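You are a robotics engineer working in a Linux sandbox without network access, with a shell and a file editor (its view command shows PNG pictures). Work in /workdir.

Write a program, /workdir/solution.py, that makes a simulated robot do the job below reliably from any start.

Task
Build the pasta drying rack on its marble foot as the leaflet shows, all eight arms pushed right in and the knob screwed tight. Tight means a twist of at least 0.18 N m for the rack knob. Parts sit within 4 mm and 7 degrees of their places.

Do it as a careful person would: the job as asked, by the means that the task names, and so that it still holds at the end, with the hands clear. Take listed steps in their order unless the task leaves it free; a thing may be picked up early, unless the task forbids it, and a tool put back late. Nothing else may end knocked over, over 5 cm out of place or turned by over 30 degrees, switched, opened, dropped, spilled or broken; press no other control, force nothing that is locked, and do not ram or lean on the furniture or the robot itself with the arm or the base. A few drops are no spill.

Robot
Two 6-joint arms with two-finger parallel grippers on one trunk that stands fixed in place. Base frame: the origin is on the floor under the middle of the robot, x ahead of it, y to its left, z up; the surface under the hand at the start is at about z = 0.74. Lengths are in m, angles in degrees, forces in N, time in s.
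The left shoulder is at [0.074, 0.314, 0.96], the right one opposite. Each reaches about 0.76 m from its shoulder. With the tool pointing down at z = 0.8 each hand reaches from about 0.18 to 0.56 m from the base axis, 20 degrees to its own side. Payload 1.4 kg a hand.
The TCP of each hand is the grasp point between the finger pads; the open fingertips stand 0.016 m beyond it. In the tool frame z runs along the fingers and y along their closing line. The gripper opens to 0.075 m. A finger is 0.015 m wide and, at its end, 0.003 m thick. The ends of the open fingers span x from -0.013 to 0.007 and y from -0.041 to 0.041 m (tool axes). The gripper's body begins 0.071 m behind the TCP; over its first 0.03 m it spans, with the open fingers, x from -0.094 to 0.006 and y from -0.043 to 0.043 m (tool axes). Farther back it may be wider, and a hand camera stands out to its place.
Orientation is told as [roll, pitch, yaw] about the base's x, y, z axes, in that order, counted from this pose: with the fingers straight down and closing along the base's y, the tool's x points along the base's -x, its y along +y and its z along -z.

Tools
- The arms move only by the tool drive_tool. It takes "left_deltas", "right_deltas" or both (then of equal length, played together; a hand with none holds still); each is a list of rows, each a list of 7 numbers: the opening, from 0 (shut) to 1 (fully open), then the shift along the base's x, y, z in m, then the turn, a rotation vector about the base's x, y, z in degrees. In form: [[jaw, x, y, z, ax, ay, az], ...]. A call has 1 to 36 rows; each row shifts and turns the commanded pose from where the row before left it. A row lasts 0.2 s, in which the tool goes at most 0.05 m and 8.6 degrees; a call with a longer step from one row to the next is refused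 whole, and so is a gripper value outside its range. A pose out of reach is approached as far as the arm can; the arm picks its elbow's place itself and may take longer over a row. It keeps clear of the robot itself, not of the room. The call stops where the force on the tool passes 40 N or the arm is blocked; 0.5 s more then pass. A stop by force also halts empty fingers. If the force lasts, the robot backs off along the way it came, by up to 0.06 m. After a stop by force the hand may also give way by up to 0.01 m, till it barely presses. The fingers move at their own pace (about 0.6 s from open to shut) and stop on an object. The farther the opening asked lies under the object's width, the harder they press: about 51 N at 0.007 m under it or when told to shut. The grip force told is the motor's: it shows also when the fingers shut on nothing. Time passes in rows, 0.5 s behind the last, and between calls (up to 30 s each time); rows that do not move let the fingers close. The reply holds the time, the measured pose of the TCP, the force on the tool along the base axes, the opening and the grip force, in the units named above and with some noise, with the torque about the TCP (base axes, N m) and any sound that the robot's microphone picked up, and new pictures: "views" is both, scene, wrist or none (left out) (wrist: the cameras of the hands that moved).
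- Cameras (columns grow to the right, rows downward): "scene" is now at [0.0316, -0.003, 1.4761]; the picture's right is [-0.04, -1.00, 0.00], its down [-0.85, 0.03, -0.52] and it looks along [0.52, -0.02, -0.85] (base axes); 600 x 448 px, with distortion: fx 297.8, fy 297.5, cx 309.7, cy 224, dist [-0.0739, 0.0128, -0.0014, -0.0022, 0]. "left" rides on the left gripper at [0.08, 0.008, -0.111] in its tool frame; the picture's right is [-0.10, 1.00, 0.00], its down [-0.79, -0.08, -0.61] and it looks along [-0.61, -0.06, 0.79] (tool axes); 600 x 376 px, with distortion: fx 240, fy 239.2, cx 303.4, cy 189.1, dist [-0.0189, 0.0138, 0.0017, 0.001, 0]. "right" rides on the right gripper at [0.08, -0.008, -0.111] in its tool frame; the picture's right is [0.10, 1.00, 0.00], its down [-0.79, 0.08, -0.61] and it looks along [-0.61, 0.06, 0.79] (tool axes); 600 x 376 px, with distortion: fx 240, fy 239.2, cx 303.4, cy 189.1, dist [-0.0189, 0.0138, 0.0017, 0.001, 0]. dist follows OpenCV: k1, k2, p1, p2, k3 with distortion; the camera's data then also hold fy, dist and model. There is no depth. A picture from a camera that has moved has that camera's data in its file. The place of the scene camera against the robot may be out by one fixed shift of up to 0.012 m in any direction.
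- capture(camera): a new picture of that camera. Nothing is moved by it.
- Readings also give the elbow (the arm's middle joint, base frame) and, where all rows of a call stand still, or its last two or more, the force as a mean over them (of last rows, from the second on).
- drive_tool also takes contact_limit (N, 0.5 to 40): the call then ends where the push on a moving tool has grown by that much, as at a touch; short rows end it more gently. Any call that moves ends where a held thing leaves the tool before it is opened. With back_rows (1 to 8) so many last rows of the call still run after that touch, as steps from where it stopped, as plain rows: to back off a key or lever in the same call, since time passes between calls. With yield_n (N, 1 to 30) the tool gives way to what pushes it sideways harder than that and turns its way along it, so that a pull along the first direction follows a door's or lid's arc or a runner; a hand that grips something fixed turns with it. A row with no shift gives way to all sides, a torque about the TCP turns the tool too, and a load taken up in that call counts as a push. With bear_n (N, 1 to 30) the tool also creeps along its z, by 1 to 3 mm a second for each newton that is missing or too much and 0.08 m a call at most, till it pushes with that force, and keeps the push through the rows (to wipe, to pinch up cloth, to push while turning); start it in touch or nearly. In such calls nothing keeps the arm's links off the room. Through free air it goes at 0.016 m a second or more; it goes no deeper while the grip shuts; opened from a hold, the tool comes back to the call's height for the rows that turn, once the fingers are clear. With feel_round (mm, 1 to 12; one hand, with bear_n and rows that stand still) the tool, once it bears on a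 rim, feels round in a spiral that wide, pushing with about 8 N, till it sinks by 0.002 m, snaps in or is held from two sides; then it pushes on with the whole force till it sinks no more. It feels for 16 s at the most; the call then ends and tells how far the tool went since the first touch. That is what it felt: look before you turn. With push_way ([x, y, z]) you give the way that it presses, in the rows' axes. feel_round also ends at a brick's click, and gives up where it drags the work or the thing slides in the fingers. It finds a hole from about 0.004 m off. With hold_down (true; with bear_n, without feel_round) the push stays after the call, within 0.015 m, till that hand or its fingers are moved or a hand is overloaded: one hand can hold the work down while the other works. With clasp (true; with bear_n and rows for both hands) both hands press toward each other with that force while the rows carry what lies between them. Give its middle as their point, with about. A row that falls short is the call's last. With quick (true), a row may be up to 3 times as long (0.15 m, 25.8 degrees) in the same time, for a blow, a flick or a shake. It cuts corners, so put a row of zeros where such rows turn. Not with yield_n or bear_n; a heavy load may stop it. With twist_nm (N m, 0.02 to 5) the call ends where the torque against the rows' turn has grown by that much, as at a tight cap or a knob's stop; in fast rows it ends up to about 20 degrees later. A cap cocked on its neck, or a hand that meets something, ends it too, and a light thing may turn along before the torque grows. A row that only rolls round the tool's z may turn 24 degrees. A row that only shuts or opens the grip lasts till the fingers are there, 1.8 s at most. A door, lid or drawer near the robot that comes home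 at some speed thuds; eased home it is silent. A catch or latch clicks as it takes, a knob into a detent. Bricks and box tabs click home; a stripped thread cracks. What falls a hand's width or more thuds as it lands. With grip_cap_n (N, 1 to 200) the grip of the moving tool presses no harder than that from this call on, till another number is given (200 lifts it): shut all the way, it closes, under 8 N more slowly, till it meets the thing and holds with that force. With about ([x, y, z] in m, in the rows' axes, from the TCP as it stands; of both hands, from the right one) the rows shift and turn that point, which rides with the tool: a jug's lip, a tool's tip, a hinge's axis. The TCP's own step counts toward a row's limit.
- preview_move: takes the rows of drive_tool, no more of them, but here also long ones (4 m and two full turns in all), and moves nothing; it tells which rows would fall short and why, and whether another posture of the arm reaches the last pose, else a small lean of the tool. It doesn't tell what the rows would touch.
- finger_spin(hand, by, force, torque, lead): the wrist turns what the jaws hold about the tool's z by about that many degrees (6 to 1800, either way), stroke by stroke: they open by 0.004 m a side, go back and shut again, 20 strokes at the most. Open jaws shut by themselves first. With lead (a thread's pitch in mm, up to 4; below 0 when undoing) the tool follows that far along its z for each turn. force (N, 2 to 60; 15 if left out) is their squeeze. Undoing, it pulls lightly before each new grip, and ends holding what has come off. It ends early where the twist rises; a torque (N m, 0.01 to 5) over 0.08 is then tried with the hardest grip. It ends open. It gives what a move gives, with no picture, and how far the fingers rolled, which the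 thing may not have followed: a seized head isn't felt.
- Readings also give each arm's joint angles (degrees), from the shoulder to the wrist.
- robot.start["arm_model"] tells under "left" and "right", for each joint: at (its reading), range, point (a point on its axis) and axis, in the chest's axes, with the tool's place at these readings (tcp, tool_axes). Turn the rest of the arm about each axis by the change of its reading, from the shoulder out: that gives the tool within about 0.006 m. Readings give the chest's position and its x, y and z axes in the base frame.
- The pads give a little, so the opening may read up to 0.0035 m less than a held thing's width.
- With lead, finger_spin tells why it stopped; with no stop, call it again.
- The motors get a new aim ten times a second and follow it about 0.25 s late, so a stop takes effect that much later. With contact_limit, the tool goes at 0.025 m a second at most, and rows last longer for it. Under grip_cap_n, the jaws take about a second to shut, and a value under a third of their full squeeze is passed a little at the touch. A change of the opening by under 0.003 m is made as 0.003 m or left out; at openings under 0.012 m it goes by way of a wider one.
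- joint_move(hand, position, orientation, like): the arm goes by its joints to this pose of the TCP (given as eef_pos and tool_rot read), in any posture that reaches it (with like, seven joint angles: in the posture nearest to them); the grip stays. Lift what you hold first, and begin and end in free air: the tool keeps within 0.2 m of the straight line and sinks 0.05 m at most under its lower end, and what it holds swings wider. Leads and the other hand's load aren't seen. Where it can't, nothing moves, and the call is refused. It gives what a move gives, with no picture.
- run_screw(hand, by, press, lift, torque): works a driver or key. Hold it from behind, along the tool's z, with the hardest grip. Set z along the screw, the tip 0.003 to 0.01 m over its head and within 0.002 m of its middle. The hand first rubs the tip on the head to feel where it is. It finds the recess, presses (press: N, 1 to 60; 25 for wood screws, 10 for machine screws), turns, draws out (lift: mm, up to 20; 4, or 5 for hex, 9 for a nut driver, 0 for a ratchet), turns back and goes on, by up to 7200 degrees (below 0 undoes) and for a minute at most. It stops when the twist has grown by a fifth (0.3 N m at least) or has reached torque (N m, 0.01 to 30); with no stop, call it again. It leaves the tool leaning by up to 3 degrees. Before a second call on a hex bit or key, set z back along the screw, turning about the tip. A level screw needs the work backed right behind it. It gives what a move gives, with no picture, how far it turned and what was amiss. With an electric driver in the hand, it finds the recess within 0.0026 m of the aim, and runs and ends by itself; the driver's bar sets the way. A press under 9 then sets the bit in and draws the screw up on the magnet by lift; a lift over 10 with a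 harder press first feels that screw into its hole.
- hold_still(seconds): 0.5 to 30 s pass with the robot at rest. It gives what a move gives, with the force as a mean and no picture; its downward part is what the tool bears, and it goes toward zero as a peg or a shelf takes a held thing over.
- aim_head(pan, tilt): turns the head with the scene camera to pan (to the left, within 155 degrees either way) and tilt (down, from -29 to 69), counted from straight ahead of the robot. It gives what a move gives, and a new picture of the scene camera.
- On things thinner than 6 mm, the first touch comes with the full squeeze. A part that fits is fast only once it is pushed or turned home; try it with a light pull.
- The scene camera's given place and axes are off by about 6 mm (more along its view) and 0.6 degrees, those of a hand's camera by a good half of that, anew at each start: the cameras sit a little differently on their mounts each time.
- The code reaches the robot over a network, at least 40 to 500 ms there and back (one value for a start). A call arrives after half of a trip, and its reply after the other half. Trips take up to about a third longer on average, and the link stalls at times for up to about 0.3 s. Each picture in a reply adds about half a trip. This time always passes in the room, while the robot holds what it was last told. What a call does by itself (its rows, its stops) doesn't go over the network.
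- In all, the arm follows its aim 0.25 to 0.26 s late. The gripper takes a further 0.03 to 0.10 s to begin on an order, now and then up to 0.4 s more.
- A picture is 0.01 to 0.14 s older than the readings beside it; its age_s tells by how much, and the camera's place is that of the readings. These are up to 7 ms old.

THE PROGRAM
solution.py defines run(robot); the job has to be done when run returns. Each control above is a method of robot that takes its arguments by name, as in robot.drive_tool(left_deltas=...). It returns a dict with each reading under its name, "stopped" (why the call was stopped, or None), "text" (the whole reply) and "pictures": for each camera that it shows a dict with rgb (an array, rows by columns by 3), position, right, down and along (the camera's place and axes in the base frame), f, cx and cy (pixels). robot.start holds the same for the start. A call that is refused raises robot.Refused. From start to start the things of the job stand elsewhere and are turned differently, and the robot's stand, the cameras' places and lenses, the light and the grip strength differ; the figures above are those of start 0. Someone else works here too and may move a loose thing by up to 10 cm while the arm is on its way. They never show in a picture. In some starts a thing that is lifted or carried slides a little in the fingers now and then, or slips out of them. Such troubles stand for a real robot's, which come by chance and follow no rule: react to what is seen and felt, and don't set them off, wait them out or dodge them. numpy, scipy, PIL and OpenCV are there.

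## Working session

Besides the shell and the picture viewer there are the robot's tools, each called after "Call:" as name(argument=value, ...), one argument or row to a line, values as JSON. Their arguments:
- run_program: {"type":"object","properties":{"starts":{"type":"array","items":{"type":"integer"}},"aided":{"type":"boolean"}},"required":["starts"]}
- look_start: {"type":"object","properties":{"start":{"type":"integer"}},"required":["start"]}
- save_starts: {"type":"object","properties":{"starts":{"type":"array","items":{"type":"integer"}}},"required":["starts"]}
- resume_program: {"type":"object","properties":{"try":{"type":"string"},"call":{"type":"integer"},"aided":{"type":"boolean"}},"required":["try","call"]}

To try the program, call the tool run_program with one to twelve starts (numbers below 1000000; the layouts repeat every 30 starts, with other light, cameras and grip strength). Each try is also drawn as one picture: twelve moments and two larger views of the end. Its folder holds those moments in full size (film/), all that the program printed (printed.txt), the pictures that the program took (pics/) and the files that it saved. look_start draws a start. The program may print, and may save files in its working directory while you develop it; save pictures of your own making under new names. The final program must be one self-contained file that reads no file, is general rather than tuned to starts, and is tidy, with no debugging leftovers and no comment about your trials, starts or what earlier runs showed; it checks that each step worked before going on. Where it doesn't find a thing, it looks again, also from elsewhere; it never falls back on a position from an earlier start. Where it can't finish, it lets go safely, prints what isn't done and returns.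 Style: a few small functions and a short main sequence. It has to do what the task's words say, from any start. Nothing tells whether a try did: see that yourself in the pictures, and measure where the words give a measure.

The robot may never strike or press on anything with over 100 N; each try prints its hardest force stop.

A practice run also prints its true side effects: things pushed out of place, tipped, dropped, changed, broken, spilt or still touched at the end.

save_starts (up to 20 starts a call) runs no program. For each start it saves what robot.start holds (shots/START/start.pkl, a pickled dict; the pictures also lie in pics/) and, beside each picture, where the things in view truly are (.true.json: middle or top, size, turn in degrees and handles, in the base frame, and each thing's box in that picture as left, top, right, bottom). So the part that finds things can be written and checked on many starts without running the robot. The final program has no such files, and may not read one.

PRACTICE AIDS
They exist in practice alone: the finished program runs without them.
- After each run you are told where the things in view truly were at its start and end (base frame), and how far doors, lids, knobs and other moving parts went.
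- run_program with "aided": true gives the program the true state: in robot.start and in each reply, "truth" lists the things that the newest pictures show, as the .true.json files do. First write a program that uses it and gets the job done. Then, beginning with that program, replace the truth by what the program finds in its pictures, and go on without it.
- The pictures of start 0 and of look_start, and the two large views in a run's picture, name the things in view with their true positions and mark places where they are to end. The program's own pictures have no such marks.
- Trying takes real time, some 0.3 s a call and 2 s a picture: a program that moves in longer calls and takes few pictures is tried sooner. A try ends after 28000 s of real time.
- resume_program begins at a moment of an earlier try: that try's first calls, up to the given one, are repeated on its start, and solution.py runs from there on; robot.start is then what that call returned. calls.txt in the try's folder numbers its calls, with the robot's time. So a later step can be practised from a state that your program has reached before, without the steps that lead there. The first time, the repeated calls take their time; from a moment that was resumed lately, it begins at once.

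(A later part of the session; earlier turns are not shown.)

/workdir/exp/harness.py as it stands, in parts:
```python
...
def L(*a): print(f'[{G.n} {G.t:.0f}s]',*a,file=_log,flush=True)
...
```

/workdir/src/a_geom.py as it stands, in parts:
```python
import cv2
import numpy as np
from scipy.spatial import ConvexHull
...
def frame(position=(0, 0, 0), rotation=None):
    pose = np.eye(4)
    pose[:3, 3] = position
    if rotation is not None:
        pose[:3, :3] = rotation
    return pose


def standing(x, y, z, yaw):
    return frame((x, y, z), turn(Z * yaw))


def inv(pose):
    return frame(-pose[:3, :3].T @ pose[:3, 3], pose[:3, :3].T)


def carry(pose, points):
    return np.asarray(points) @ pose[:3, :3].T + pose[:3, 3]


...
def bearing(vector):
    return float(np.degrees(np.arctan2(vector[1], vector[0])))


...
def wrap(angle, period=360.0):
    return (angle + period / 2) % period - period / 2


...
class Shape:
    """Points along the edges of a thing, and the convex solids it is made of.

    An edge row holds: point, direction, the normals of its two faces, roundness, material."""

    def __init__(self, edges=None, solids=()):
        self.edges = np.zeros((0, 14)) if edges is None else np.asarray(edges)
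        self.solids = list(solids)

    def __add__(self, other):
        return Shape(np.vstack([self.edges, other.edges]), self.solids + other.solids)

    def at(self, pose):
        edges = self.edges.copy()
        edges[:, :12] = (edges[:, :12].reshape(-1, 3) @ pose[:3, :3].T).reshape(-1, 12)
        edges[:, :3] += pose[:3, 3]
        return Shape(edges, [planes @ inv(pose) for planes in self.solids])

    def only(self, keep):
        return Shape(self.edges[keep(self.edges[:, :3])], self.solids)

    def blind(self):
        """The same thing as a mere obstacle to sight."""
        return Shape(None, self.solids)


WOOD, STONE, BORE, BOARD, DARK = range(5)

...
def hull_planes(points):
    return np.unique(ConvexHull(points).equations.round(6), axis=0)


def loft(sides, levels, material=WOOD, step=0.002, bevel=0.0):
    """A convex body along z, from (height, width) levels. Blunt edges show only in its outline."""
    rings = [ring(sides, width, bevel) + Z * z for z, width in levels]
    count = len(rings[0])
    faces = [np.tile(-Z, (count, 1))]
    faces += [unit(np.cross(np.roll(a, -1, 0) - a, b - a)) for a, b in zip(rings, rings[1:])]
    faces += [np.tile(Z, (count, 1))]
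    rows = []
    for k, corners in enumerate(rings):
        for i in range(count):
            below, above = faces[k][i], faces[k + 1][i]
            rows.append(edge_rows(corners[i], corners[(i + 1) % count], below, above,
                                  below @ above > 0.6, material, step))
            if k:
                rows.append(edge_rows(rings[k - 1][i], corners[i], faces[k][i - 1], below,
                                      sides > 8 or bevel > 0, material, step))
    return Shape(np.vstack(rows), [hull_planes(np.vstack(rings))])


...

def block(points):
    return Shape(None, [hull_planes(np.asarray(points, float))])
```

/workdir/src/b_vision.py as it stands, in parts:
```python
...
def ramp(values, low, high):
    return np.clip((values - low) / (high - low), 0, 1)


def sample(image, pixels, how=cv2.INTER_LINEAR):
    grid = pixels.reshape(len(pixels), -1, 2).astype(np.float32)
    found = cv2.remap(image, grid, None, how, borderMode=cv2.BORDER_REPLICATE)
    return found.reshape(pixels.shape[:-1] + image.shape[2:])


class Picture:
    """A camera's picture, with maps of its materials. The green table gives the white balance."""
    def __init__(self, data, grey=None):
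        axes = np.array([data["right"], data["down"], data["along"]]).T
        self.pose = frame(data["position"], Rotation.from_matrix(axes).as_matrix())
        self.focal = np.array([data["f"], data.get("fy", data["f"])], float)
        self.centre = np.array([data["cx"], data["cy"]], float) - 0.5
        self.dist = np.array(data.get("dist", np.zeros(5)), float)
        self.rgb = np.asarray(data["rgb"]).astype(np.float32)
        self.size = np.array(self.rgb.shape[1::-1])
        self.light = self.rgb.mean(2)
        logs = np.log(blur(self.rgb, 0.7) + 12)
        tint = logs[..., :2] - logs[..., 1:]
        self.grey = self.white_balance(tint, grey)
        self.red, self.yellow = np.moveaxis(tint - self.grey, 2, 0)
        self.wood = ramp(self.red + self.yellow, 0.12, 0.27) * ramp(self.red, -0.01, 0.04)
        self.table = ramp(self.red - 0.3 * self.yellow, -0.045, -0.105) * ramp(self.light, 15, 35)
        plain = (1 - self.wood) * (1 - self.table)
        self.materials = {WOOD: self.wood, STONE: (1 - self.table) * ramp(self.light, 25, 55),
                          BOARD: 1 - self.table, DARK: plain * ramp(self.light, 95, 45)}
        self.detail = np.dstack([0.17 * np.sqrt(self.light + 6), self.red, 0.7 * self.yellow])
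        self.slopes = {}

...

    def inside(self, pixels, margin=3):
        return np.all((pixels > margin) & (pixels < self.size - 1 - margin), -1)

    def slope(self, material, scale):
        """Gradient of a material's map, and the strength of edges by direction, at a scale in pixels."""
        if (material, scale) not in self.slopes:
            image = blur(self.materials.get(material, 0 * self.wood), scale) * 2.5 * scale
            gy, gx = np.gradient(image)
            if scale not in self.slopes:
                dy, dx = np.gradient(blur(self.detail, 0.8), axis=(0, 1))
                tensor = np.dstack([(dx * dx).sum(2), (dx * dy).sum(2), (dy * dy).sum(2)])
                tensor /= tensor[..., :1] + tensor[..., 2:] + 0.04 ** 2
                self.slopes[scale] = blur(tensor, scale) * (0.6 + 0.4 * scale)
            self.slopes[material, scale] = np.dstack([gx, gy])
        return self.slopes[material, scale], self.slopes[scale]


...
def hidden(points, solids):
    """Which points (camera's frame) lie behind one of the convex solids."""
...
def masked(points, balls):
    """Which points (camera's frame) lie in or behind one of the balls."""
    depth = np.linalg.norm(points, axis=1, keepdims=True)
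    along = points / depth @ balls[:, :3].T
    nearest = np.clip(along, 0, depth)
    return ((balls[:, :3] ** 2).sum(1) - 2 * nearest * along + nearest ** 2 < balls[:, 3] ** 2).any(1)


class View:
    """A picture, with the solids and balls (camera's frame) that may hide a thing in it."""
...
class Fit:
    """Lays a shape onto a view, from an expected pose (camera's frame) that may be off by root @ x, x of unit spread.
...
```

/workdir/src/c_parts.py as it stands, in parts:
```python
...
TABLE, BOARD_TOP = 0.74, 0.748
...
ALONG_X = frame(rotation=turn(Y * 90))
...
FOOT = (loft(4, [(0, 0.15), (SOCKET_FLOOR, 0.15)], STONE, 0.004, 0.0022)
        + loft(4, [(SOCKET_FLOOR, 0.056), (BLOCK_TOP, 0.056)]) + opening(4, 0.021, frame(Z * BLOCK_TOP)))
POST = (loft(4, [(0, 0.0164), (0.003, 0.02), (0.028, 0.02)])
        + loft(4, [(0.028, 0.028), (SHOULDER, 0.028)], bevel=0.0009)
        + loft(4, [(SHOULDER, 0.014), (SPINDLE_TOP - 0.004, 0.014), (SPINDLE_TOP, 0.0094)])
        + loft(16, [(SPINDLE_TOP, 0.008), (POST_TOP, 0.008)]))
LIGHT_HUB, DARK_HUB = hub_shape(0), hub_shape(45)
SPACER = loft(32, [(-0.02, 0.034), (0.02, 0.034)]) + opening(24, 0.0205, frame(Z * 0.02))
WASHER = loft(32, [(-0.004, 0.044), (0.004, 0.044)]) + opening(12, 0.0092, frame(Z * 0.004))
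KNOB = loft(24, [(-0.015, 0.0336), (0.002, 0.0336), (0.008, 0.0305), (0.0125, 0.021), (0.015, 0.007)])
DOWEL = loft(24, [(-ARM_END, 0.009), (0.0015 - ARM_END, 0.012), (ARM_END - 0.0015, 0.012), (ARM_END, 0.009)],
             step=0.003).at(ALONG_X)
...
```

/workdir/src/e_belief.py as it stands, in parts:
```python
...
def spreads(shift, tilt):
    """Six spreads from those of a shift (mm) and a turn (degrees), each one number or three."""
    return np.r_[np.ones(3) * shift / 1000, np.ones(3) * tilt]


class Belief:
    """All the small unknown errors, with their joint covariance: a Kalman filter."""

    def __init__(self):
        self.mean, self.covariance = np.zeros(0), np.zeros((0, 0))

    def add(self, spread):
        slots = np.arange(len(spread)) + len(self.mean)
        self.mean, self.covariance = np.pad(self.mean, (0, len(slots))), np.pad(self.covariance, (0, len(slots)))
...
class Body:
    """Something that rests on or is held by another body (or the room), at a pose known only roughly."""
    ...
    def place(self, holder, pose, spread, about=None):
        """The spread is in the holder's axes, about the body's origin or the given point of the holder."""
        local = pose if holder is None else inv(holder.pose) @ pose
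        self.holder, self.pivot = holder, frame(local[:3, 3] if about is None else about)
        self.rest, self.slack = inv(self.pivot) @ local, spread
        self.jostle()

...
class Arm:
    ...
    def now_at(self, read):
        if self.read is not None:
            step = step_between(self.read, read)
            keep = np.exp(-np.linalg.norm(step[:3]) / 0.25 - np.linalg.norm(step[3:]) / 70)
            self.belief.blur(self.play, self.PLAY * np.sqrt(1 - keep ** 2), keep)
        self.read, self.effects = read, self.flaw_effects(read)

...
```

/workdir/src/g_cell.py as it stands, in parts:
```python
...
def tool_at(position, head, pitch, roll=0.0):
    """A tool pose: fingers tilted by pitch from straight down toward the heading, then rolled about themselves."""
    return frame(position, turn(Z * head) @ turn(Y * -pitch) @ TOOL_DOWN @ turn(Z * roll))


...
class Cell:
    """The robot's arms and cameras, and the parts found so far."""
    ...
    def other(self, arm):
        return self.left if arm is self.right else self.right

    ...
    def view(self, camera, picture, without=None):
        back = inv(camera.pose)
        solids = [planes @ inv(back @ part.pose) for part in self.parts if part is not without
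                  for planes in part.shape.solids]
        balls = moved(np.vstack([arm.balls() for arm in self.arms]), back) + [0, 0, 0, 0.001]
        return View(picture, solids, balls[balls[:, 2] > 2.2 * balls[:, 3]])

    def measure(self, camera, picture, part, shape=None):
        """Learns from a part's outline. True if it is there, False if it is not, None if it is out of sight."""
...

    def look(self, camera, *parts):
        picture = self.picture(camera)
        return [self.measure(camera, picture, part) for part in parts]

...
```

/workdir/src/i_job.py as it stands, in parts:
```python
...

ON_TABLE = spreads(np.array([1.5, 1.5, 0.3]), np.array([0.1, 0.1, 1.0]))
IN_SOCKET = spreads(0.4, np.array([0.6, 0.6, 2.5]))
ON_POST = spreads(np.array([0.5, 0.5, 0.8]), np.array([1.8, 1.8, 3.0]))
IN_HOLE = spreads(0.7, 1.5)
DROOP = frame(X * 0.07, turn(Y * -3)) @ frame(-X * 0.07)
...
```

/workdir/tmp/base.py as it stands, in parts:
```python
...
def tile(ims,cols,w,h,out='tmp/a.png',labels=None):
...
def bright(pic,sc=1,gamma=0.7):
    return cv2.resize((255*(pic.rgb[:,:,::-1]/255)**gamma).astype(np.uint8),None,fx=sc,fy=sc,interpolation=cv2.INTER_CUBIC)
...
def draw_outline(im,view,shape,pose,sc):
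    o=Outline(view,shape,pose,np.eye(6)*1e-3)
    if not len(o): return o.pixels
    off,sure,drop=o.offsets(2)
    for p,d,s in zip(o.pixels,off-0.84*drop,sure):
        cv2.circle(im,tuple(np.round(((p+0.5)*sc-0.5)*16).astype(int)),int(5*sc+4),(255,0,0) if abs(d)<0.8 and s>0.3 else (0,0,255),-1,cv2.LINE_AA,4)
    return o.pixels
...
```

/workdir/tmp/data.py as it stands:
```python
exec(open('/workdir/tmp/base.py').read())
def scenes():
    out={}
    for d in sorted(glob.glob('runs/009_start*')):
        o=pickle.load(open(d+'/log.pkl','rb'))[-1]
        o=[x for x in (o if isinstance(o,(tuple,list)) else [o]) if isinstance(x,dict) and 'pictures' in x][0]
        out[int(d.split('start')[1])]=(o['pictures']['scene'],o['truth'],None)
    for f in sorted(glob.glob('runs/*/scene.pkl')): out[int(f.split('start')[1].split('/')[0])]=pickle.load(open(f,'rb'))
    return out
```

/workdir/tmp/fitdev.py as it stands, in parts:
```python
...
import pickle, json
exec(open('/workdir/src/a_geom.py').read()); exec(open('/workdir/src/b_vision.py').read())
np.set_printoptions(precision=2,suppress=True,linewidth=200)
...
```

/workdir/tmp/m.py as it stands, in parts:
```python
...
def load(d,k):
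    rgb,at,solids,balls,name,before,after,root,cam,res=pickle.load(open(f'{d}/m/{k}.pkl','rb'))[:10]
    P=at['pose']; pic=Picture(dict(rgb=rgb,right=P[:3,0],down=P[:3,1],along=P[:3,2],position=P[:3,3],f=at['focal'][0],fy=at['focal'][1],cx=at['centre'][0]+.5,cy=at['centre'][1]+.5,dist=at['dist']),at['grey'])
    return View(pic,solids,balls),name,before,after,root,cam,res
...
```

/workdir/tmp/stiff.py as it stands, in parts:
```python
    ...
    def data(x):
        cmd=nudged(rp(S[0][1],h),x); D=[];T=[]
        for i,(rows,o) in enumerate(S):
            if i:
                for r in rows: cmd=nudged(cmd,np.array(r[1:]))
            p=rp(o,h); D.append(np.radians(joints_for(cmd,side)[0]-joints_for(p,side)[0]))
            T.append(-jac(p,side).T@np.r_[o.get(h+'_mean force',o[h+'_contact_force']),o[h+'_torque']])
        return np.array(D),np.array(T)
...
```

```bash
cd /workdir && cat > src/f_find.py <<'E'
# ---------------------------------------------------------------- finding parts on the table

GRID = np.stack(np.meshgrid(np.arange(0.15, 0.93, 0.003), np.arange(-0.8, 0.8, 0.003), indexing="ij"), -1)
LYING = spreads(np.array([6, 6, 5]), np.array([4, 4, 5]))


def from_above(picture, camera_pose, image, height):
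    """A map of the picture, laid out on the grid at that height."""
    points = carry(inv(camera_pose), np.dstack([GRID, np.full(GRID.shape[:2], height)]))
    pixels = picture.pixels(points)
    return sample(image, pixels) * (picture.inside(pixels) & (points[..., 2] > 0.03))


def table_top(picture, camera_pose):
    """Which cells of the grid are over the table."""
    green = cv2.erode((from_above(picture, camera_pose, picture.table, TABLE) > 0.7).astype(np.uint8), np.ones((3, 3)))
    largest = max(cv2.findContours(green, cv2.RETR_EXTERNAL, cv2.CHAIN_APPROX_SIMPLE)[0], key=cv2.contourArea)
    return cv2.fillConvexPoly(0 * green, cv2.convexHull(largest), 1) > 0


def band(region, near, far):
    """The cells that lie between near and far outside a region."""
    distance = cv2.distanceTransform((~region).astype(np.uint8), cv2.DIST_L2, 3)
    return (distance > near) & (distance <= far)


def stencil(shape):
    """Weights that answer to a shape's cross-section at height 0, with nothing around it."""
    steps = np.arange(-1, 1.0001, 0.003 / (reach := 0.003 * (np.abs(shape.edges[:, :2]).max() // 0.003 + 7))) * reach
    points = np.stack(np.meshgrid(steps, steps, [0], [1], indexing="ij"), -1)[:, :, 0, 0]
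    inside = np.any([(points @ planes.T <= 0).all(2) for planes in shape.solids], 0)
    around = band(inside, 2, 5.5)
    return inside / inside.sum() - around / around.sum()


def guesses(kind, picture, camera_pose, where, count):
    """Poses at which wood of the right hue has about the outline of a resting part."""
    found = []
    for rest, yaws in kind.rests:
        level = max(rest[2, 3], kind.level)
        wood = from_above(picture, camera_pose, picture.woods[kind.dark], level)
        poses = [standing(0, 0, 0, yaw) @ rest for yaw in yaws]
        scores = np.array([cv2.filter2D(wood, -1, stencil(kind.shape.at(frame(-Z * level) @ pose))) for pose in poses])
        best = scores.max(0) * where
        peaks = np.argwhere((best == cv2.dilate(best, np.ones((9, 9)))) & (best > 0.25))
        for i, j in sorted(peaks, key=lambda peak: -best[tuple(peak)])[:count]:
            turns = np.argsort(-scores[:, i, j])[:kind.turns]
            found += [frame((*GRID[i, j], 0)) @ poses[k] for k in turns]
    return found


def hue_match(view, kind, pose):
    """How much more of the part's wood there is in its silhouette than around it, from -1 to 1."""
    picture, shape = view.picture, kind.shape.at(pose)
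    pixels = picture.pixels(shape.edges[:, :3])
    low, high = np.maximum(pixels.min(0) - 8, 0).astype(int), np.minimum(pixels.max(0) + 8, picture.size).astype(int)
    box = np.s_[low[1]:high[1], low[0]:high[0]]
    rays, size = picture.all_rays[box].reshape(-1, 3), picture.wood[box].shape
    inside = hidden(rays * 3, shape.solids[kind.wooden]).reshape(size)
    around = band(hidden(rays * 3, shape.solids).reshape(size), 2, 6)
    near = rays * pose[2, 3]
    plain = ~(hidden(near, view.solids) | masked(near, view.balls)).reshape(size)
    if min((inside & plain).sum(), (around & plain).sum()) < 0.4 * min(inside.sum(), around.sum()) + 10:
        return -1.0
    wood = picture.woods[kind.dark][box]
    return wood[inside & plain].mean() - (wood + 0.5 * picture.paper[box])[around & plain].mean()


def sightings(kind, view, camera_pose, where, count):
    """(score, pose) of the places where the view shows a part of this kind, the best first."""
    back, found = inv(camera_pose), []
    for pose in guesses(kind, view.picture, camera_pose, where, count):
        fit = Fit(view, kind.shape, back @ pose, np.kron(np.eye(2), back[:3, :3]) * kind.spread)
        if fit.quality > 0.3:
            found.append((fit.quality + hue_match(view, kind, fit.pose) - 0.01 * fit.x @ fit.x, camera_pose @ fit.pose))
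    return sorted(found, key=lambda pair: -pair[0])
E
cat >> src/c_parts.py <<'E'


class Kind:
    """A kind of part: its shape and hue, and the (pose, yaws) in which it may be found resting."""

    def __init__(self, name, shape, rests, dark=False, turns=1, level=TABLE, wooden=slice(None), spread=None):
        self.name, self.shape, self.rests, self.dark = name, shape, rests, dark
        self.turns, self.level, self.wooden = turns, level, wooden
        self.spread = np.array([0.006, 0.006, 0.005, 4, 4, 5]) if spread is None else np.array(spread)


def upright(height, *yaws):
    return frame(Z * (0.745 + height / 2)), yaws or (0,)


def on_side(width, yaws, middle=0.0):
    return frame(Z * (0.745 + width / 2)) @ ALONG_X @ frame(-Z * middle), yaws


KINDS = {kind.name: kind for kind in (
    Kind("marble foot", FOOT, [(frame(Z * TABLE), range(0, 90, 10))], turns=4, level=0.785, wooden=slice(1, 2),
         spread=[0.007, 0.007, 0.005, 0.7, 0.7, 6]),
    Kind("rack post", POST, [on_side(0.045, range(0, 360, 5), 0.12)], spread=[0.007, 0.007, 0.007, 2, 2, 2.5]),
    Kind("light hub", LIGHT_HUB, [upright(0.03, *range(0, 90, 15))], turns=6),
    Kind("dark hub", DARK_HUB, [upright(0.03, *range(0, 90, 15))], dark=True, turns=6),
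    Kind("wooden spacer", SPACER, [upright(0.04)]),
    Kind("wooden washer", WASHER, [upright(0.02)]),
    Kind("rack knob", KNOB, [upright(0.03)], dark=True),
    Kind("rack arm", DOWEL, [(frame(Z * 0.758), range(0, 180, 4))], spread=[0.006, 0.006, 0.006, 2, 2, 2]))}
E
python3 - <<'E'
def sub(f,a,b):
    s=open(f).read(); assert s.count(a)==1,(f,a,s.count(a)); open(f,'w').write(s.replace(a,b))
sub('src/b_vision.py','''        self.materials = {WOOD: self.wood, STONE: (1 - self.table) * ramp(self.light, 25, 55),
                          BOARD: 1 - self.table, DARK: plain * ramp(self.light, 95, 45)}
''','''        dark = ramp(self.red - self.yellow, -0.06, 0.03)
        self.woods = self.wood * (1 - dark), self.wood * dark
        self.paper = plain * ramp(self.light, 120, 160)
        self.materials = {WOOD: self.wood, STONE: (1 - self.table) * ramp(self.light, 25, 55)}
''')
sub('src/b_vision.py','''    def inside(self''','''    @cached_property
    def all_rays(self):
        return self.rays(np.indices(self.size).T.reshape(-1, 2)).reshape(*self.light.shape, 3)

    def inside(self''')
sub('src/a_geom.py','import cv2\n','from functools import cached_property\n\nimport cv2\n')
sub('src/a_geom.py','WOOD, STONE, BORE, BOARD, DARK = range(5)','WOOD, STONE, BORE = range(3)')
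sub('src/f_find.py','LYING = spreads(np.array([6, 6, 5]), np.array([4, 4, 5]))\n','')
E
cat > tmp/det.py <<'E'
exec(open('/workdir/tmp/data.py').read())
from multiprocessing import Pool
cv2.setNumThreads(1)
S=scenes()
def centre(n,p): return carry(p,Z*{'rack post':0.1415,'marble foot':0.026}.get(n,0))
def one(s):
    d,T,g=S[s]; pic=Picture(d); where=table_top(pic,pic.pose); out={}
    for n,k in KINDS.items():
        t0=time.time(); F=sightings(k,View(pic),pic.pose,where,12 if n=='rack arm' else 4); true=[t for t in T if t['name']==n]
        good=[0]*len(true); bad=0; yaw=0
        for sc,p in F:
            e=[np.linalg.norm(centre(n,p)-t['centre']) for t in true]; i=int(np.argmin(e))
            if e[i]<0.025:
                if not good[i]: yaw=wrap(bearing(p[:3,0])-true[i]['yaw'],90) if n[-3:] in('hub','oot') else e[i]*1000
                good[i]=max(good[i],sc)
            else: bad=max(bad,sc)
        out[n]=(min(good),bad,yaw,time.time()-t0)
    return out
with Pool(4) as P: R=P.map(one,list(S))
for n in KINDS:
    a=np.array([r[n] for r in R]); print(n,'t %.1f'%a[:,3].mean(),'good',np.sort(a[:,0])[[0,1,2,5,15]],'bad',np.sort(a[:,1])[[-1,-2,-3,15]],'margin',np.sort(a[:,0]-a[:,1])[:3],[list(S)[i] for i in np.argsort(a[:,0]-a[:,1])[:3]],'err',np.sort(np.abs(a[:,2]))[[15,-5,-2,-1]].round())
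E
nproc; OMP_NUM_THREADS=1 OPENBLAS_NUM_THREADS=1 timeout 550 python3 tmp/det.py
```

```text
2
marble foot t 1.0 good [0.   1.3  1.71 1.74 1.82] bad [1.92 1.23 1.2  0.92] margin [-1.92  0.38  0.61] [142, 137, 135] err [0. 1. 1. 1.]
rack post t 1.3 good [0.   0.   1.09 1.56 1.81] bad [1.8  1.46 1.12 0.93] margin [-1.8   0.    0.09] [149, 127, 121] err [10. 14. 19. 23.]
light hub t 0.5 good [0.   0.   0.   1.72 1.83] bad [1.89 1.89 1.89 1.01] margin [-1.89 -1.89 -1.68] [149, 142, 129] err [ 2.  6. 20. 31.]
dark hub t 0.5 good [0.   0.   0.   1.74 1.82] bad [1.75 1.69 1.69 0.67] margin [-1.75 -1.69 -1.69] [127, 140, 149] err [ 2.  3.  6. 11.]
wooden spacer t 0.1 good [0.   0.   1.12 1.72 1.86] bad [1.92 1.92 1.37 1.26] margin [-1.92 -1.25 -0.09] [149, 135, 126] err [ 9. 14. 18. 25.]
wooden washer t 0.1 good [0.   0.   0.   1.7  1.81] bad [1.88 1.85 1.82 1.3 ] margin [-1.88 -1.85 -1.82] [149, 127, 140] err [13. 18. 23. 23.]
rack knob t 0.1 good [0.   0.   1.55 1.73 1.91] bad [1.92 1.91 1.34 1.18] margin [-1.92 -1.91  0.43] [149, 127, 137] err [10. 16. 22. 23.]
rack arm t 0.7 good [0.   0.   0.   0.   1.44] bad [1.84 1.82 1.81 1.34] margin [-1.84 -1.82 -1.81] [142, 149, 140] err [13. 19. 21. 24.]
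```

```bash
cd /workdir && cat > tmp/det.py <<'E'
exec(open('/workdir/tmp/data.py').read())
from multiprocessing import Pool
cv2.setNumThreads(1)
S=scenes()
def centre(n,p): return carry(p,Z*{'rack post':0.1415,'marble foot':0.026}.get(n,0))
def one(s):
    d,T,g=S[s]; pic=Picture(d); where=table_top(pic,pic.pose); out={}; A={}
    for n,k in KINDS.items():
        t0=time.time(); A[n]=sightings(k,View(pic),pic.pose,where,12 if n=='rack arm' else 4),time.time()-t0
    o=pic.pose[:3,3]
    def flat(p,z): return (o+(p-o)*(z-o[2])/(p[2]-o[2]))[:2]
    off=np.median([flat(centre(t['name'],A[t['name']][0][0][1]),t['centre'][2])-t['centre'][:2] for t in T if t['name'] in KINDS and t['name']!='rack arm' and A[t['name']][0]],0)
    for n,(F,dt) in A.items():
        true=[t for t in T if t['name']==n]; good=[0]*len(true); bad=0; yaw=0
        for sc,p in F:
            e=[np.linalg.norm(flat(centre(n,p),t['centre'][2])-off-t['centre'][:2]) for t in true]; i=int(np.argmin(e))
            if e[i]<0.017:
                if not good[i]: yaw=max(yaw,abs(wrap(bearing(p[:3,0])-true[i]['yaw'],90)) if n[-3:] in('hub','oot') else e[i]*1000)
                good[i]=max(good[i],sc)
            else: bad=max(bad,sc)
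        out[n]=(min(good),bad,yaw,dt)
    pickle.dump(A,open(f'tmp/det{s}.pkl','wb'))
    return out
with Pool(2) as P: R=P.map(one,list(S))
for n in KINDS:
    a=np.array([r[n] for r in R]); print(n,'t %.1f'%a[:,3].mean(),'good',np.sort(a[:,0])[[0,1,2,5,15]],'bad',np.sort(a[:,1])[[-1,-2,-3,15]],'margin',np.sort(a[:,0]-a[:,1])[:3],[list(S)[i] for i in np.argsort(a[:,0]-a[:,1])[:3]],'err',np.sort(np.abs(a[:,2]))[[15,-5,-2,-1]].round())
E
OMP_NUM_THREADS=1 OPENBLAS_NUM_THREADS=1 timeout 550 python3 tmp/det.py
cat > tmp/detshow.py <<'E'
exec(open('/workdir/tmp/data.py').read())
S=scenes(); ims=[]
for a in sys.argv[1:]:
    s,n=a.split(':'); s=int(s); n=[k for k in KINDS if n in k][0]; pic=Picture(S[s][0]); F=pickle.load(open(f'tmp/det{s}.pkl','rb'))[n][0]
    im=bright(pic,3); w=cv2.resize((255*np.dstack([pic.woods[1],pic.table*0.4,pic.woods[0]])).astype(np.uint8),None,fx=3,fy=3); P=[]
    for sc,p in F[:(12 if 'arm' in n else 3)]:
        px=draw_outline(im,View(pic),KINDS[n].shape,inv(pic.pose)@p,3); cv2.putText(im,'%.2f'%sc,tuple((px.max(0)*3).astype(int)),0,0.45,(0,255,255),1)
    t=[t for t in S[s][1] if t['name']==n]; c=(pic.pixels(carry(inv(pic.pose),np.mean([x['centre'] for x in t],0)))*3).astype(int)
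    sl=np.s_[max(c[1]-190,0):c[1]+190,max(c[0]-190,0):c[0]+190]; ims+=[im[sl],w[sl]]
tile(ims,4,380,380)
E
```

```text
marble foot t 0.5 good [1.3  1.71 1.71 1.75 1.82] bad [1.23 1.2  1.16 0.91] margin [0.38 0.61 0.64] [137, 135, 132] err [0. 1. 1. 1.]
rack post t 0.6 good [0.   1.09 1.1  1.58 1.81] bad [1.46 1.12 1.08 0.91] margin [0.   0.09 0.19] [127, 121, 137] err [1. 2. 4. 8.]
light hub t 0.3 good [1.29 1.66 1.68 1.75 1.84] bad [1.29 1.09 1.08 1.  ] margin [0.29 0.61 0.62] [137, 129, 136] err [ 3.  6. 22. 31.]
dark hub t 0.3 good [1.67 1.69 1.69 1.75 1.82] bad [0.82 0.8  0.79 0.67] margin [0.95 0.99 1.  ] [149, 142, 138] err [ 2.  3.  6. 11.]
wooden spacer t 0.0 good [0.   1.12 1.34 1.75 1.86] bad [1.37 1.37 1.35 1.26] margin [-1.25 -0.09  0.09] [135, 126, 125] err [2. 4. 6. 7.]
wooden washer t 0.0 good [0.   1.69 1.7  1.73 1.82] bad [1.42 1.4  1.4  1.28] margin [-1.34  0.32  0.38] [137, 128, 148] err [1. 3. 5. 5.]
rack knob t 0.0 good [1.55 1.57 1.71 1.74 1.91] bad [1.34 1.27 1.25 1.16] margin [0.43 0.5  0.5 ] [137, 139, 124] err [1. 3. 6. 7.]
rack arm t 0.3 good [0.   0.   0.   1.14 1.49] bad [1.76 1.72 1.67 1.33] margin [-1.76 -1.72 -1.67] [127, 137, 128] err [11. 16. 17. 17.]
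```

```bash
cd /workdir && python3 tmp/detshow.py 127:post 137:washer 135:spacer 126:spacer 128:arm 137:arm
```

```text
(no output)
```

View /workdir/tmp/a.png

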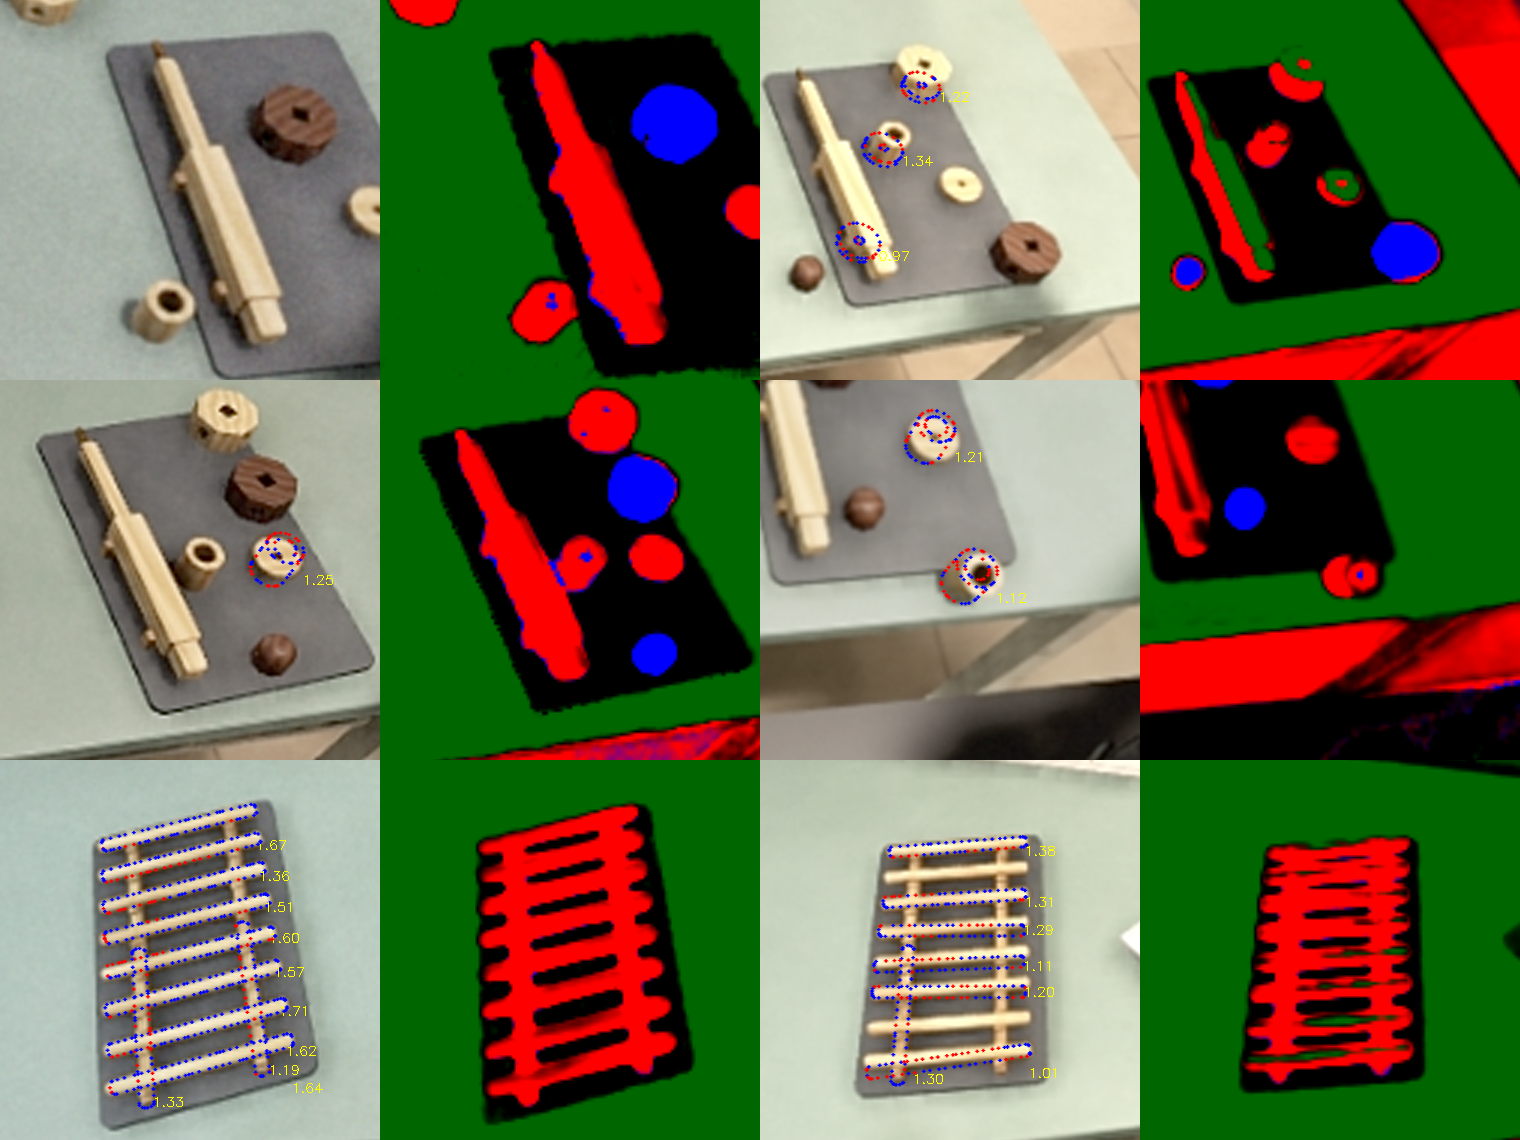

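```bash
cd /workdir && python3 - <<'E'
def sub(f,a,b):
    s=open(f).read(); assert s.count(a)==1,(f,a,s.count(a)); open(f,'w').write(s.replace(a,b))
sub('src/b_vision.py','''    @cached_property
    def all_rays(self):
        return self.rays(np.indices(self.size).T.reshape(-1, 2)).reshape(*self.light.shape, 3)

''','')
sub('src/a_geom.py','from functools import cached_property\n\n','')
sub('src/b_vision.py','''        self.wood = ramp(''','''        self.red = self.red + 0.13 * ramp(self.rgb[..., 0], 232, 248) * ramp(self.yellow, 0.06, 0.11)
        self.wood = ramp(''')
sub('src/b_vision.py','''    def slope(self''','''    def silhouette(self, clouds):
        """The pixels that the convex hulls of these clouds of points (camera's frame) cover."""
        image = np.zeros(self.light.shape, np.uint8)
        for points in clouds:
            if points[:, 2].min() > 0.02:
                cv2.fillConvexPoly(image, cv2.convexHull((self.pixels(points) * 16).astype(np.int32)), 1, shift=4)
        return image > 0

    def slope(self''')
sub('src/a_geom.py','''    """Points along the edges of a thing, and the convex solids it is made of.
''','''    """Points along the edges of a thing, the convex solids it is made of, and the corners of the wooden ones.
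''')
sub('src/a_geom.py','''    def __init__(self, edges=None, solids=()):
        self.edges = np.zeros((0, 14)) if edges is None else np.asarray(edges)
        self.solids = list(solids)
''','''    def __init__(self, edges, solids=(), corners=()):
        self.edges, self.solids, self.corners = edges, list(solids), list(corners)
''')
sub('src/a_geom.py','self.solids + other.solids)','self.solids + other.solids, self.corners + other.corners)')
sub('src/a_geom.py','for planes in self.solids])','for planes in self.solids], [carry(pose, c) for c in self.corners])')
sub('src/a_geom.py','''
    def blind(self):
        """The same thing as a mere obstacle to sight."""
        return Shape(None, self.solids)
''','')
sub('src/a_geom.py','''    return Shape(np.vstack(rows), [hull_planes(np.vstack(rings))])''','''    corners = np.vstack(rings)
    return Shape(np.vstack(rows), [hull_planes(corners)], [corners] * (material == WOOD))''')
sub('src/a_geom.py','''

def block(points):
    return Shape(None, [hull_planes(np.asarray(points, float))])
''','')
s=open('src/c_parts.py').read(); s=s[:s.index('class Kind')]+'''class Kind:
    """A kind of part: its shape and hue, and the (pose, yaws) in which it may be found resting."""

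    def __init__(self, shape, rests, spread=(6, 6, 5, 4, 4, 5), count=1, dark=False, turns=1, level=0.0, ends=()):
        self.shape, self.rests, self.count, self.dark = shape, rests, count, dark
        self.spread = np.divide(spread, [1000, 1000, 1000, 1, 1, 1])
        self.turns, self.level, self.ends = turns, level, np.reshape(ends, (-1, 3))


def upright(height, *yaws):
    return frame(Z * (0.745 + height / 2)), yaws or (0,)


def on_side(width, yaws, middle=0.0):
    return frame(Z * (0.745 + width / 2)) @ ALONG_X @ frame(-Z * middle), yaws


KINDS = {
    "marble foot": Kind(FOOT, [(frame(Z * TABLE), range(0, 90, 10))], (7, 7, 5, 0.7, 0.7, 6), turns=4, level=0.785),
    "rack post": Kind(POST, [on_side(0.045, range(0, 360, 5), 0.12)], (8, 8, 7, 2, 2, 2.5), turns=2),
    "light hub": Kind(LIGHT_HUB, [upright(0.03, *range(0, 90, 15))], turns=6),
    "dark hub": Kind(DARK_HUB, [upright(0.03, *range(0, 90, 15))], dark=True, turns=6),
    "wooden spacer": Kind(SPACER, [upright(0.04)]),
    "wooden washer": Kind(WASHER, [upright(0.02)]),
    "rack knob": Kind(KNOB, [upright(0.03)], dark=True),
    "rack arm": Kind(DOWEL, [(frame(Z * 0.758), range(0, 180, 4))], (6, 6, 6, 2, 2, 2), count=8,
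                     ends=[X * 0.093, X * -0.093])}
'''; open('src/c_parts.py','w').write(s)
s=open('src/f_find.py').read(); s=s[:s.index('def guesses')]+'''def guesses(kind, picture, camera_pose, covered, where, count):
    """Poses at which uncovered wood of the right hue has about the outline of a resting part."""
    found = []
    for rest, yaws in kind.rests:
        level = max(rest[2, 3], kind.level)
        wood = from_above(picture, camera_pose, picture.woods[kind.dark] * ~covered, level)
        poses = [standing(0, 0, 0, yaw) @ rest for yaw in yaws]
        scores = np.array([cv2.filter2D(wood, -1, stencil(kind.shape.at(frame(-Z * level) @ pose))) for pose in poses])
        best = scores.max(0) * where
        peaks = np.argwhere((best == cv2.dilate(best, np.ones((9, 9)))) & (best > 0.15))
        for i, j in sorted(peaks, key=lambda peak: -best[tuple(peak)])[:count]:
            found += [frame((*GRID[i, j], 0)) @ poses[k] for k in np.argsort(-scores[:, i, j])[:kind.turns]]
    return found


def hue_match(kind, picture, pose, covered):
    """How much more of the part's wood there is in its silhouette than around it, from -1 to 1."""
    whole = picture.silhouette(kind.shape.at(pose).corners)
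    inside, around = whole & ~covered, band(whole, 2, 6) & ~covered
    if min(inside.sum(), around.sum()) < 20 or inside.sum() < 0.5 * whole.sum():
        return -1.0
    wood = picture.woods[kind.dark]
    runs_on = sample(wood, picture.pixels(carry(pose, kind.ends))).max() if len(kind.ends) else 0
    return wood[inside].mean() - (wood + 0.5 * picture.paper * (kind.shape is not FOOT))[around].mean() - 0.5 * runs_on


def sightings(kind, view, camera_pose, covered, where, count):
    """Fits of a kind of part to the likely places in a view."""
    back = inv(camera_pose)
    fits = [Fit(view, kind.shape, back @ pose, np.kron(np.eye(2), back[:3, :3]) * kind.spread)
            for pose in guesses(kind, view.picture, camera_pose, covered, where, count)]
    return [fit for fit in fits if fit.quality > 0.4]


def merit(kind, picture, fit, covered):
    return fit.quality + hue_match(kind, picture, fit.pose, covered) - 0.01 * fit.x @ fit.x
'''; open('src/f_find.py','w').write(s)
sub('src/g_cell.py','''    def look(self, camera''','''    def missing(self):
        """How many parts of each kind are not accounted for."""
        counts = {name: kind.count - sum(part.name == name for part in self.parts) for name, kind in KINDS.items()}
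        return {name: count for name, count in counts.items() if count}

    def covered(self, camera, picture):
        """The pixels whose wood belongs to known parts."""
        whole = picture.silhouette([c for part in self.parts for c in part.shape.at(inv(camera.pose) @ part.pose).corners])
        return whole | band(whole, 0, 1.5)

    def search(self, camera, picture, where):
        """Looks for missing parts in a picture, and adds them, the plainest first."""
        for least in (1.55, 1.25):
            view, covered = self.view(camera, picture), self.covered(camera, picture)
            fits = [(name, fit) for name, count in self.missing().items()
                    for fit in sightings(KINDS[name], view, camera.pose, covered, where, count + 3)]
            while fits:
                merits = [merit(KINDS[name], picture, fit, covered) for name, fit in fits]
                name, fit = fits[np.argmax(merits)]
                if max(merits) < least:
                    break
                self.add(name, camera.pose @ fit.pose)
                L('found', name, '%.2f' % max(merits), vs_truth(self.parts[-1]))
                self.measure(camera, picture, self.parts[-1])
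                fits = [pair for pair, value in zip(fits, merits)
                        if value >= least and pair[0] in self.missing() and pair[1] is not fit]
                covered = self.covered(camera, picture)

    def add(self, name, pose):
        part = Body(self.belief, name, KINDS[name].shape)
        if name == "marble foot":
            part.place(None, standing(*pose[:2, 3], TABLE, bearing(pose[:3, 0])), 6 * ON_TABLE * [1, 1, 0.2, 0.2, 0.2, 1])
        else:
            part.place(None, pose, 1.3 * KINDS[name].spread)
        self.parts.append(part)

    def look(self, camera''')
sub('src/i_job.py','ON_TABLE = spreads(np.array([1.5, 1.5, 0.3]), np.array([0.1, 0.1, 1.0]))\n','')
sub('src/e_belief.py','class Belief:','ON_TABLE = spreads(np.array([1.5, 1.5, 0.3]), np.array([0.1, 0.1, 1.0]))\n\n\nclass Belief:')
E
cat > tmp/det.py <<'E'
exec(open('/workdir/tmp/data.py').read())
from multiprocessing import Pool
cv2.setNumThreads(1)
S=scenes()
def centre(p): return carry(p.pose,Z*{'rack post':0.1415,'marble foot':0.026}.get(p.name,0))
vs_truth=lambda p:''
def one(s):
    global L
    d,T,g=S[s]; log=[]; L=lambda *a:log.append(float(a[2]))
    cell=Cell(types.SimpleNamespace(start=pickle.load(open(f'shots/{s%30}/start.pkl','rb'))))
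    for a in cell.arms: a.now_at(tool_at((0.19, 0.56 * a.side, 0.99), 50 * a.side, 15))
    pic=Picture(d); cell.head.place(None,pic.pose,spreads(7,0.6)); t0=time.time(); cell.search(cell.head,pic,table_top(pic,pic.pose))
    tr=lambda p:min((t for t in T if t['name']==p.name),key=lambda t:np.linalg.norm(centre(p)-off-t['centre']))
    off=0; off=np.median([centre(p)-tr(p)['centre'] for p in cell.parts if p.name!='rack arm'],0)
    e=[np.linalg.norm(centre(p)-off-tr(p)['centre'])*1000 for p in cell.parts]
    pickle.dump([(p.name,inv(cell.head.pose)@p.pose,l) for p,l in zip(cell.parts,log)],open(f'tmp/det{s}.pkl','wb'))
    return f"{s} t{time.time()-t0:.0f} miss {cell.missing()} low {min(log):.2f} {cell.parts[np.argmin(log)].name[-6:]} far {[(p.name[-6:],round(x),l) for p,x,l in zip(cell.parts,e,log) if x>13]}"
with Pool(2) as P: print('\n'.join(P.map(one,[int(a) for a in sys.argv[1:]] or list(S))))
E
OMP_NUM_THREADS=1 OPENBLAS_NUM_THREADS=1 timeout 570 python3 tmp/det.py
```

```text
120 t3 miss {} low 1.61 ck arm far [('ck arm', 13, 1.63)]
121 t4 miss {} low 1.40 k post far []
122 t3 miss {} low 1.43 ck arm far []
123 t3 miss {} low 1.70 ck arm far [('ht hub', 19, 1.72)]
124 t3 miss {} low 1.53 ck arm far [('ck arm', 14, 1.57)]
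125 t3 miss {} low 1.46 spacer far []
126 t3 miss {'wooden spacer': 1} low 1.60 ck arm far [('ck arm', 16, 1.72), ('ck arm', 19, 1.69), ('ck arm', 19, 1.66), ('ck arm', 19, 1.65), ('ck arm', 18, 1.65), ('ck arm', 19, 1.63), ('ck arm', 18, 1.66), ('ck arm', 18, 1.6)]
127 t4 miss {} low 1.70 rk hub far [('ck arm', 14, 1.81), ('ck arm', 16, 1.77), ('ck arm', 19, 1.76), ('ck arm', 16, 1.76), ('ck arm', 16, 1.75), ('ck arm', 16, 1.74), ('ck arm', 15, 1.74), ('ck arm', 15, 1.71), ('rk hub', 17, 1.7)]
128 t3 miss {} low 1.48 ck arm far [('ck arm', 19, 1.66), ('ck arm', 19, 1.64), ('ck arm', 20, 1.66), ('ck arm', 16, 1.59), ('ck arm', 18, 1.57), ('ck arm', 18, 1.54), ('ck arm', 18, 1.48), ('ck arm', 17, 1.59)]
129 t3 miss {'rack arm': 1} low 1.44 ck arm far [('ht hub', 20, 1.61)]
130 t3 miss {} low 1.45 ck arm far [('ck arm', 16, 1.75), ('ck arm', 15, 1.74), ('ck arm', 15, 1.73), ('ck arm', 15, 1.71), ('ck arm', 13, 1.7)]
131 t3 miss {'rack arm': 1} low 1.29 ck arm far [('ck arm', 14, 1.74), ('ck arm', 14, 1.74), ('ck arm', 15, 1.72), ('ck arm', 14, 1.53), ('ck arm', 14, 1.39), ('ck arm', 14, 1.29)]
132 t3 miss {} low 1.38 ck arm far [('ck arm', 14, 1.74), ('ck arm', 14, 1.71), ('ck arm', 14, 1.63), ('ck arm', 15, 1.51), ('ck arm', 13, 1.42), ('ck arm', 13, 1.49), ('ck arm', 13, 1.38)]
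133 t3 miss {} low 1.42 ck arm far []
134 t3 miss {} low 1.67 ht hub far []
135 t3 miss {} low 1.33 ck arm far [('ck arm', 14, 1.79), ('ck arm', 14, 1.33)]
136 t3 miss {} low 1.56 ck arm far []
137 t3 miss {'rack arm': 1} low 1.33 ck arm far [('ck arm', 14, 1.64)]
138 t3 miss {} low 1.36 ck arm far [('ck arm', 16, 1.78), ('ck arm', 16, 1.68), ('ck arm', 16, 1.64), ('ck arm', 17, 1.62), ('ck arm', 16, 1.6), ('ck arm', 16, 1.37), ('ck arm', 16, 1.41), ('ck arm', 16, 1.36)]
139 t3 miss {} low 1.61 ck arm far [('ck arm', 17, 1.75), ('ck arm', 19, 1.75), ('ck arm', 18, 1.7), ('ck arm', 20, 1.67), ('ck arm', 19, 1.67), ('ck arm', 19, 1.61), ('ck arm', 16, 1.64), ('ck arm', 17, 1.64)]
140 t3 miss {} low 1.67 ck arm far [('ck arm', 15, 1.78), ('ck arm', 19, 1.76), ('ck arm', 13, 1.75), ('ck arm', 15, 1.74), ('ck arm', 16, 1.73), ('ck arm', 16, 1.73), ('ck arm', 18, 1.67), ('ck arm', 17, 1.67)]
141 t3 miss {} low 1.52 ck arm far [('ck arm', 13, 1.64)]
142 t3 miss {} low 1.64 rk hub far [('ck arm', 21, 1.8), ('ck arm', 18, 1.77), ('ck arm', 18, 1.75), ('ck arm', 16, 1.73), ('ck arm', 19, 1.72), ('ck arm', 19, 1.72), ('ck arm', 17, 1.68), ('ck arm', 17, 1.67)]
143 t3 miss {} low 1.66 ck arm far [('washer', 13, 1.76), ('ck arm', 19, 1.71), ('ck arm', 20, 1.71), ('ck arm', 20, 1.69), ('ck arm', 20, 1.68), ('ck arm', 19, 1.68), ('ck arm', 19, 1.67), ('ck arm', 20, 1.67), ('ck arm', 20, 1.66)]
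144 t3 miss {} low 1.61 ck arm far [('ck arm', 13, 1.73), ('ck arm', 15, 1.72), ('ck arm', 15, 1.65), ('ck arm', 15, 1.62), ('ck arm', 13, 1.61)]
145 t3 miss {} low 1.51 ck arm far [('ht hub', 15, 1.8)]
146 t3 miss {} low 1.59 ck arm far []
147 t3 miss {'rack arm': 2} low 1.42 ck arm far []
148 t3 miss {'rack arm': 1} low 1.28 ck arm far [('ck arm', 21, 1.61), ('ck arm', 20, 1.61), ('ck arm', 20, 1.58), ('ck arm', 15, 1.52), ('ck arm', 18, 1.52), ('ck arm', 18, 1.49), ('ck arm', 19, 1.28)]
149 t4 miss {} low 1.40 ck arm far [('ck arm', 20, 1.74), ('ck arm', 20, 1.66), ('ck arm', 17, 1.66), ('ck arm', 18, 1.65), ('ck arm', 19, 1.61), ('ck arm', 18, 1.61)]
```

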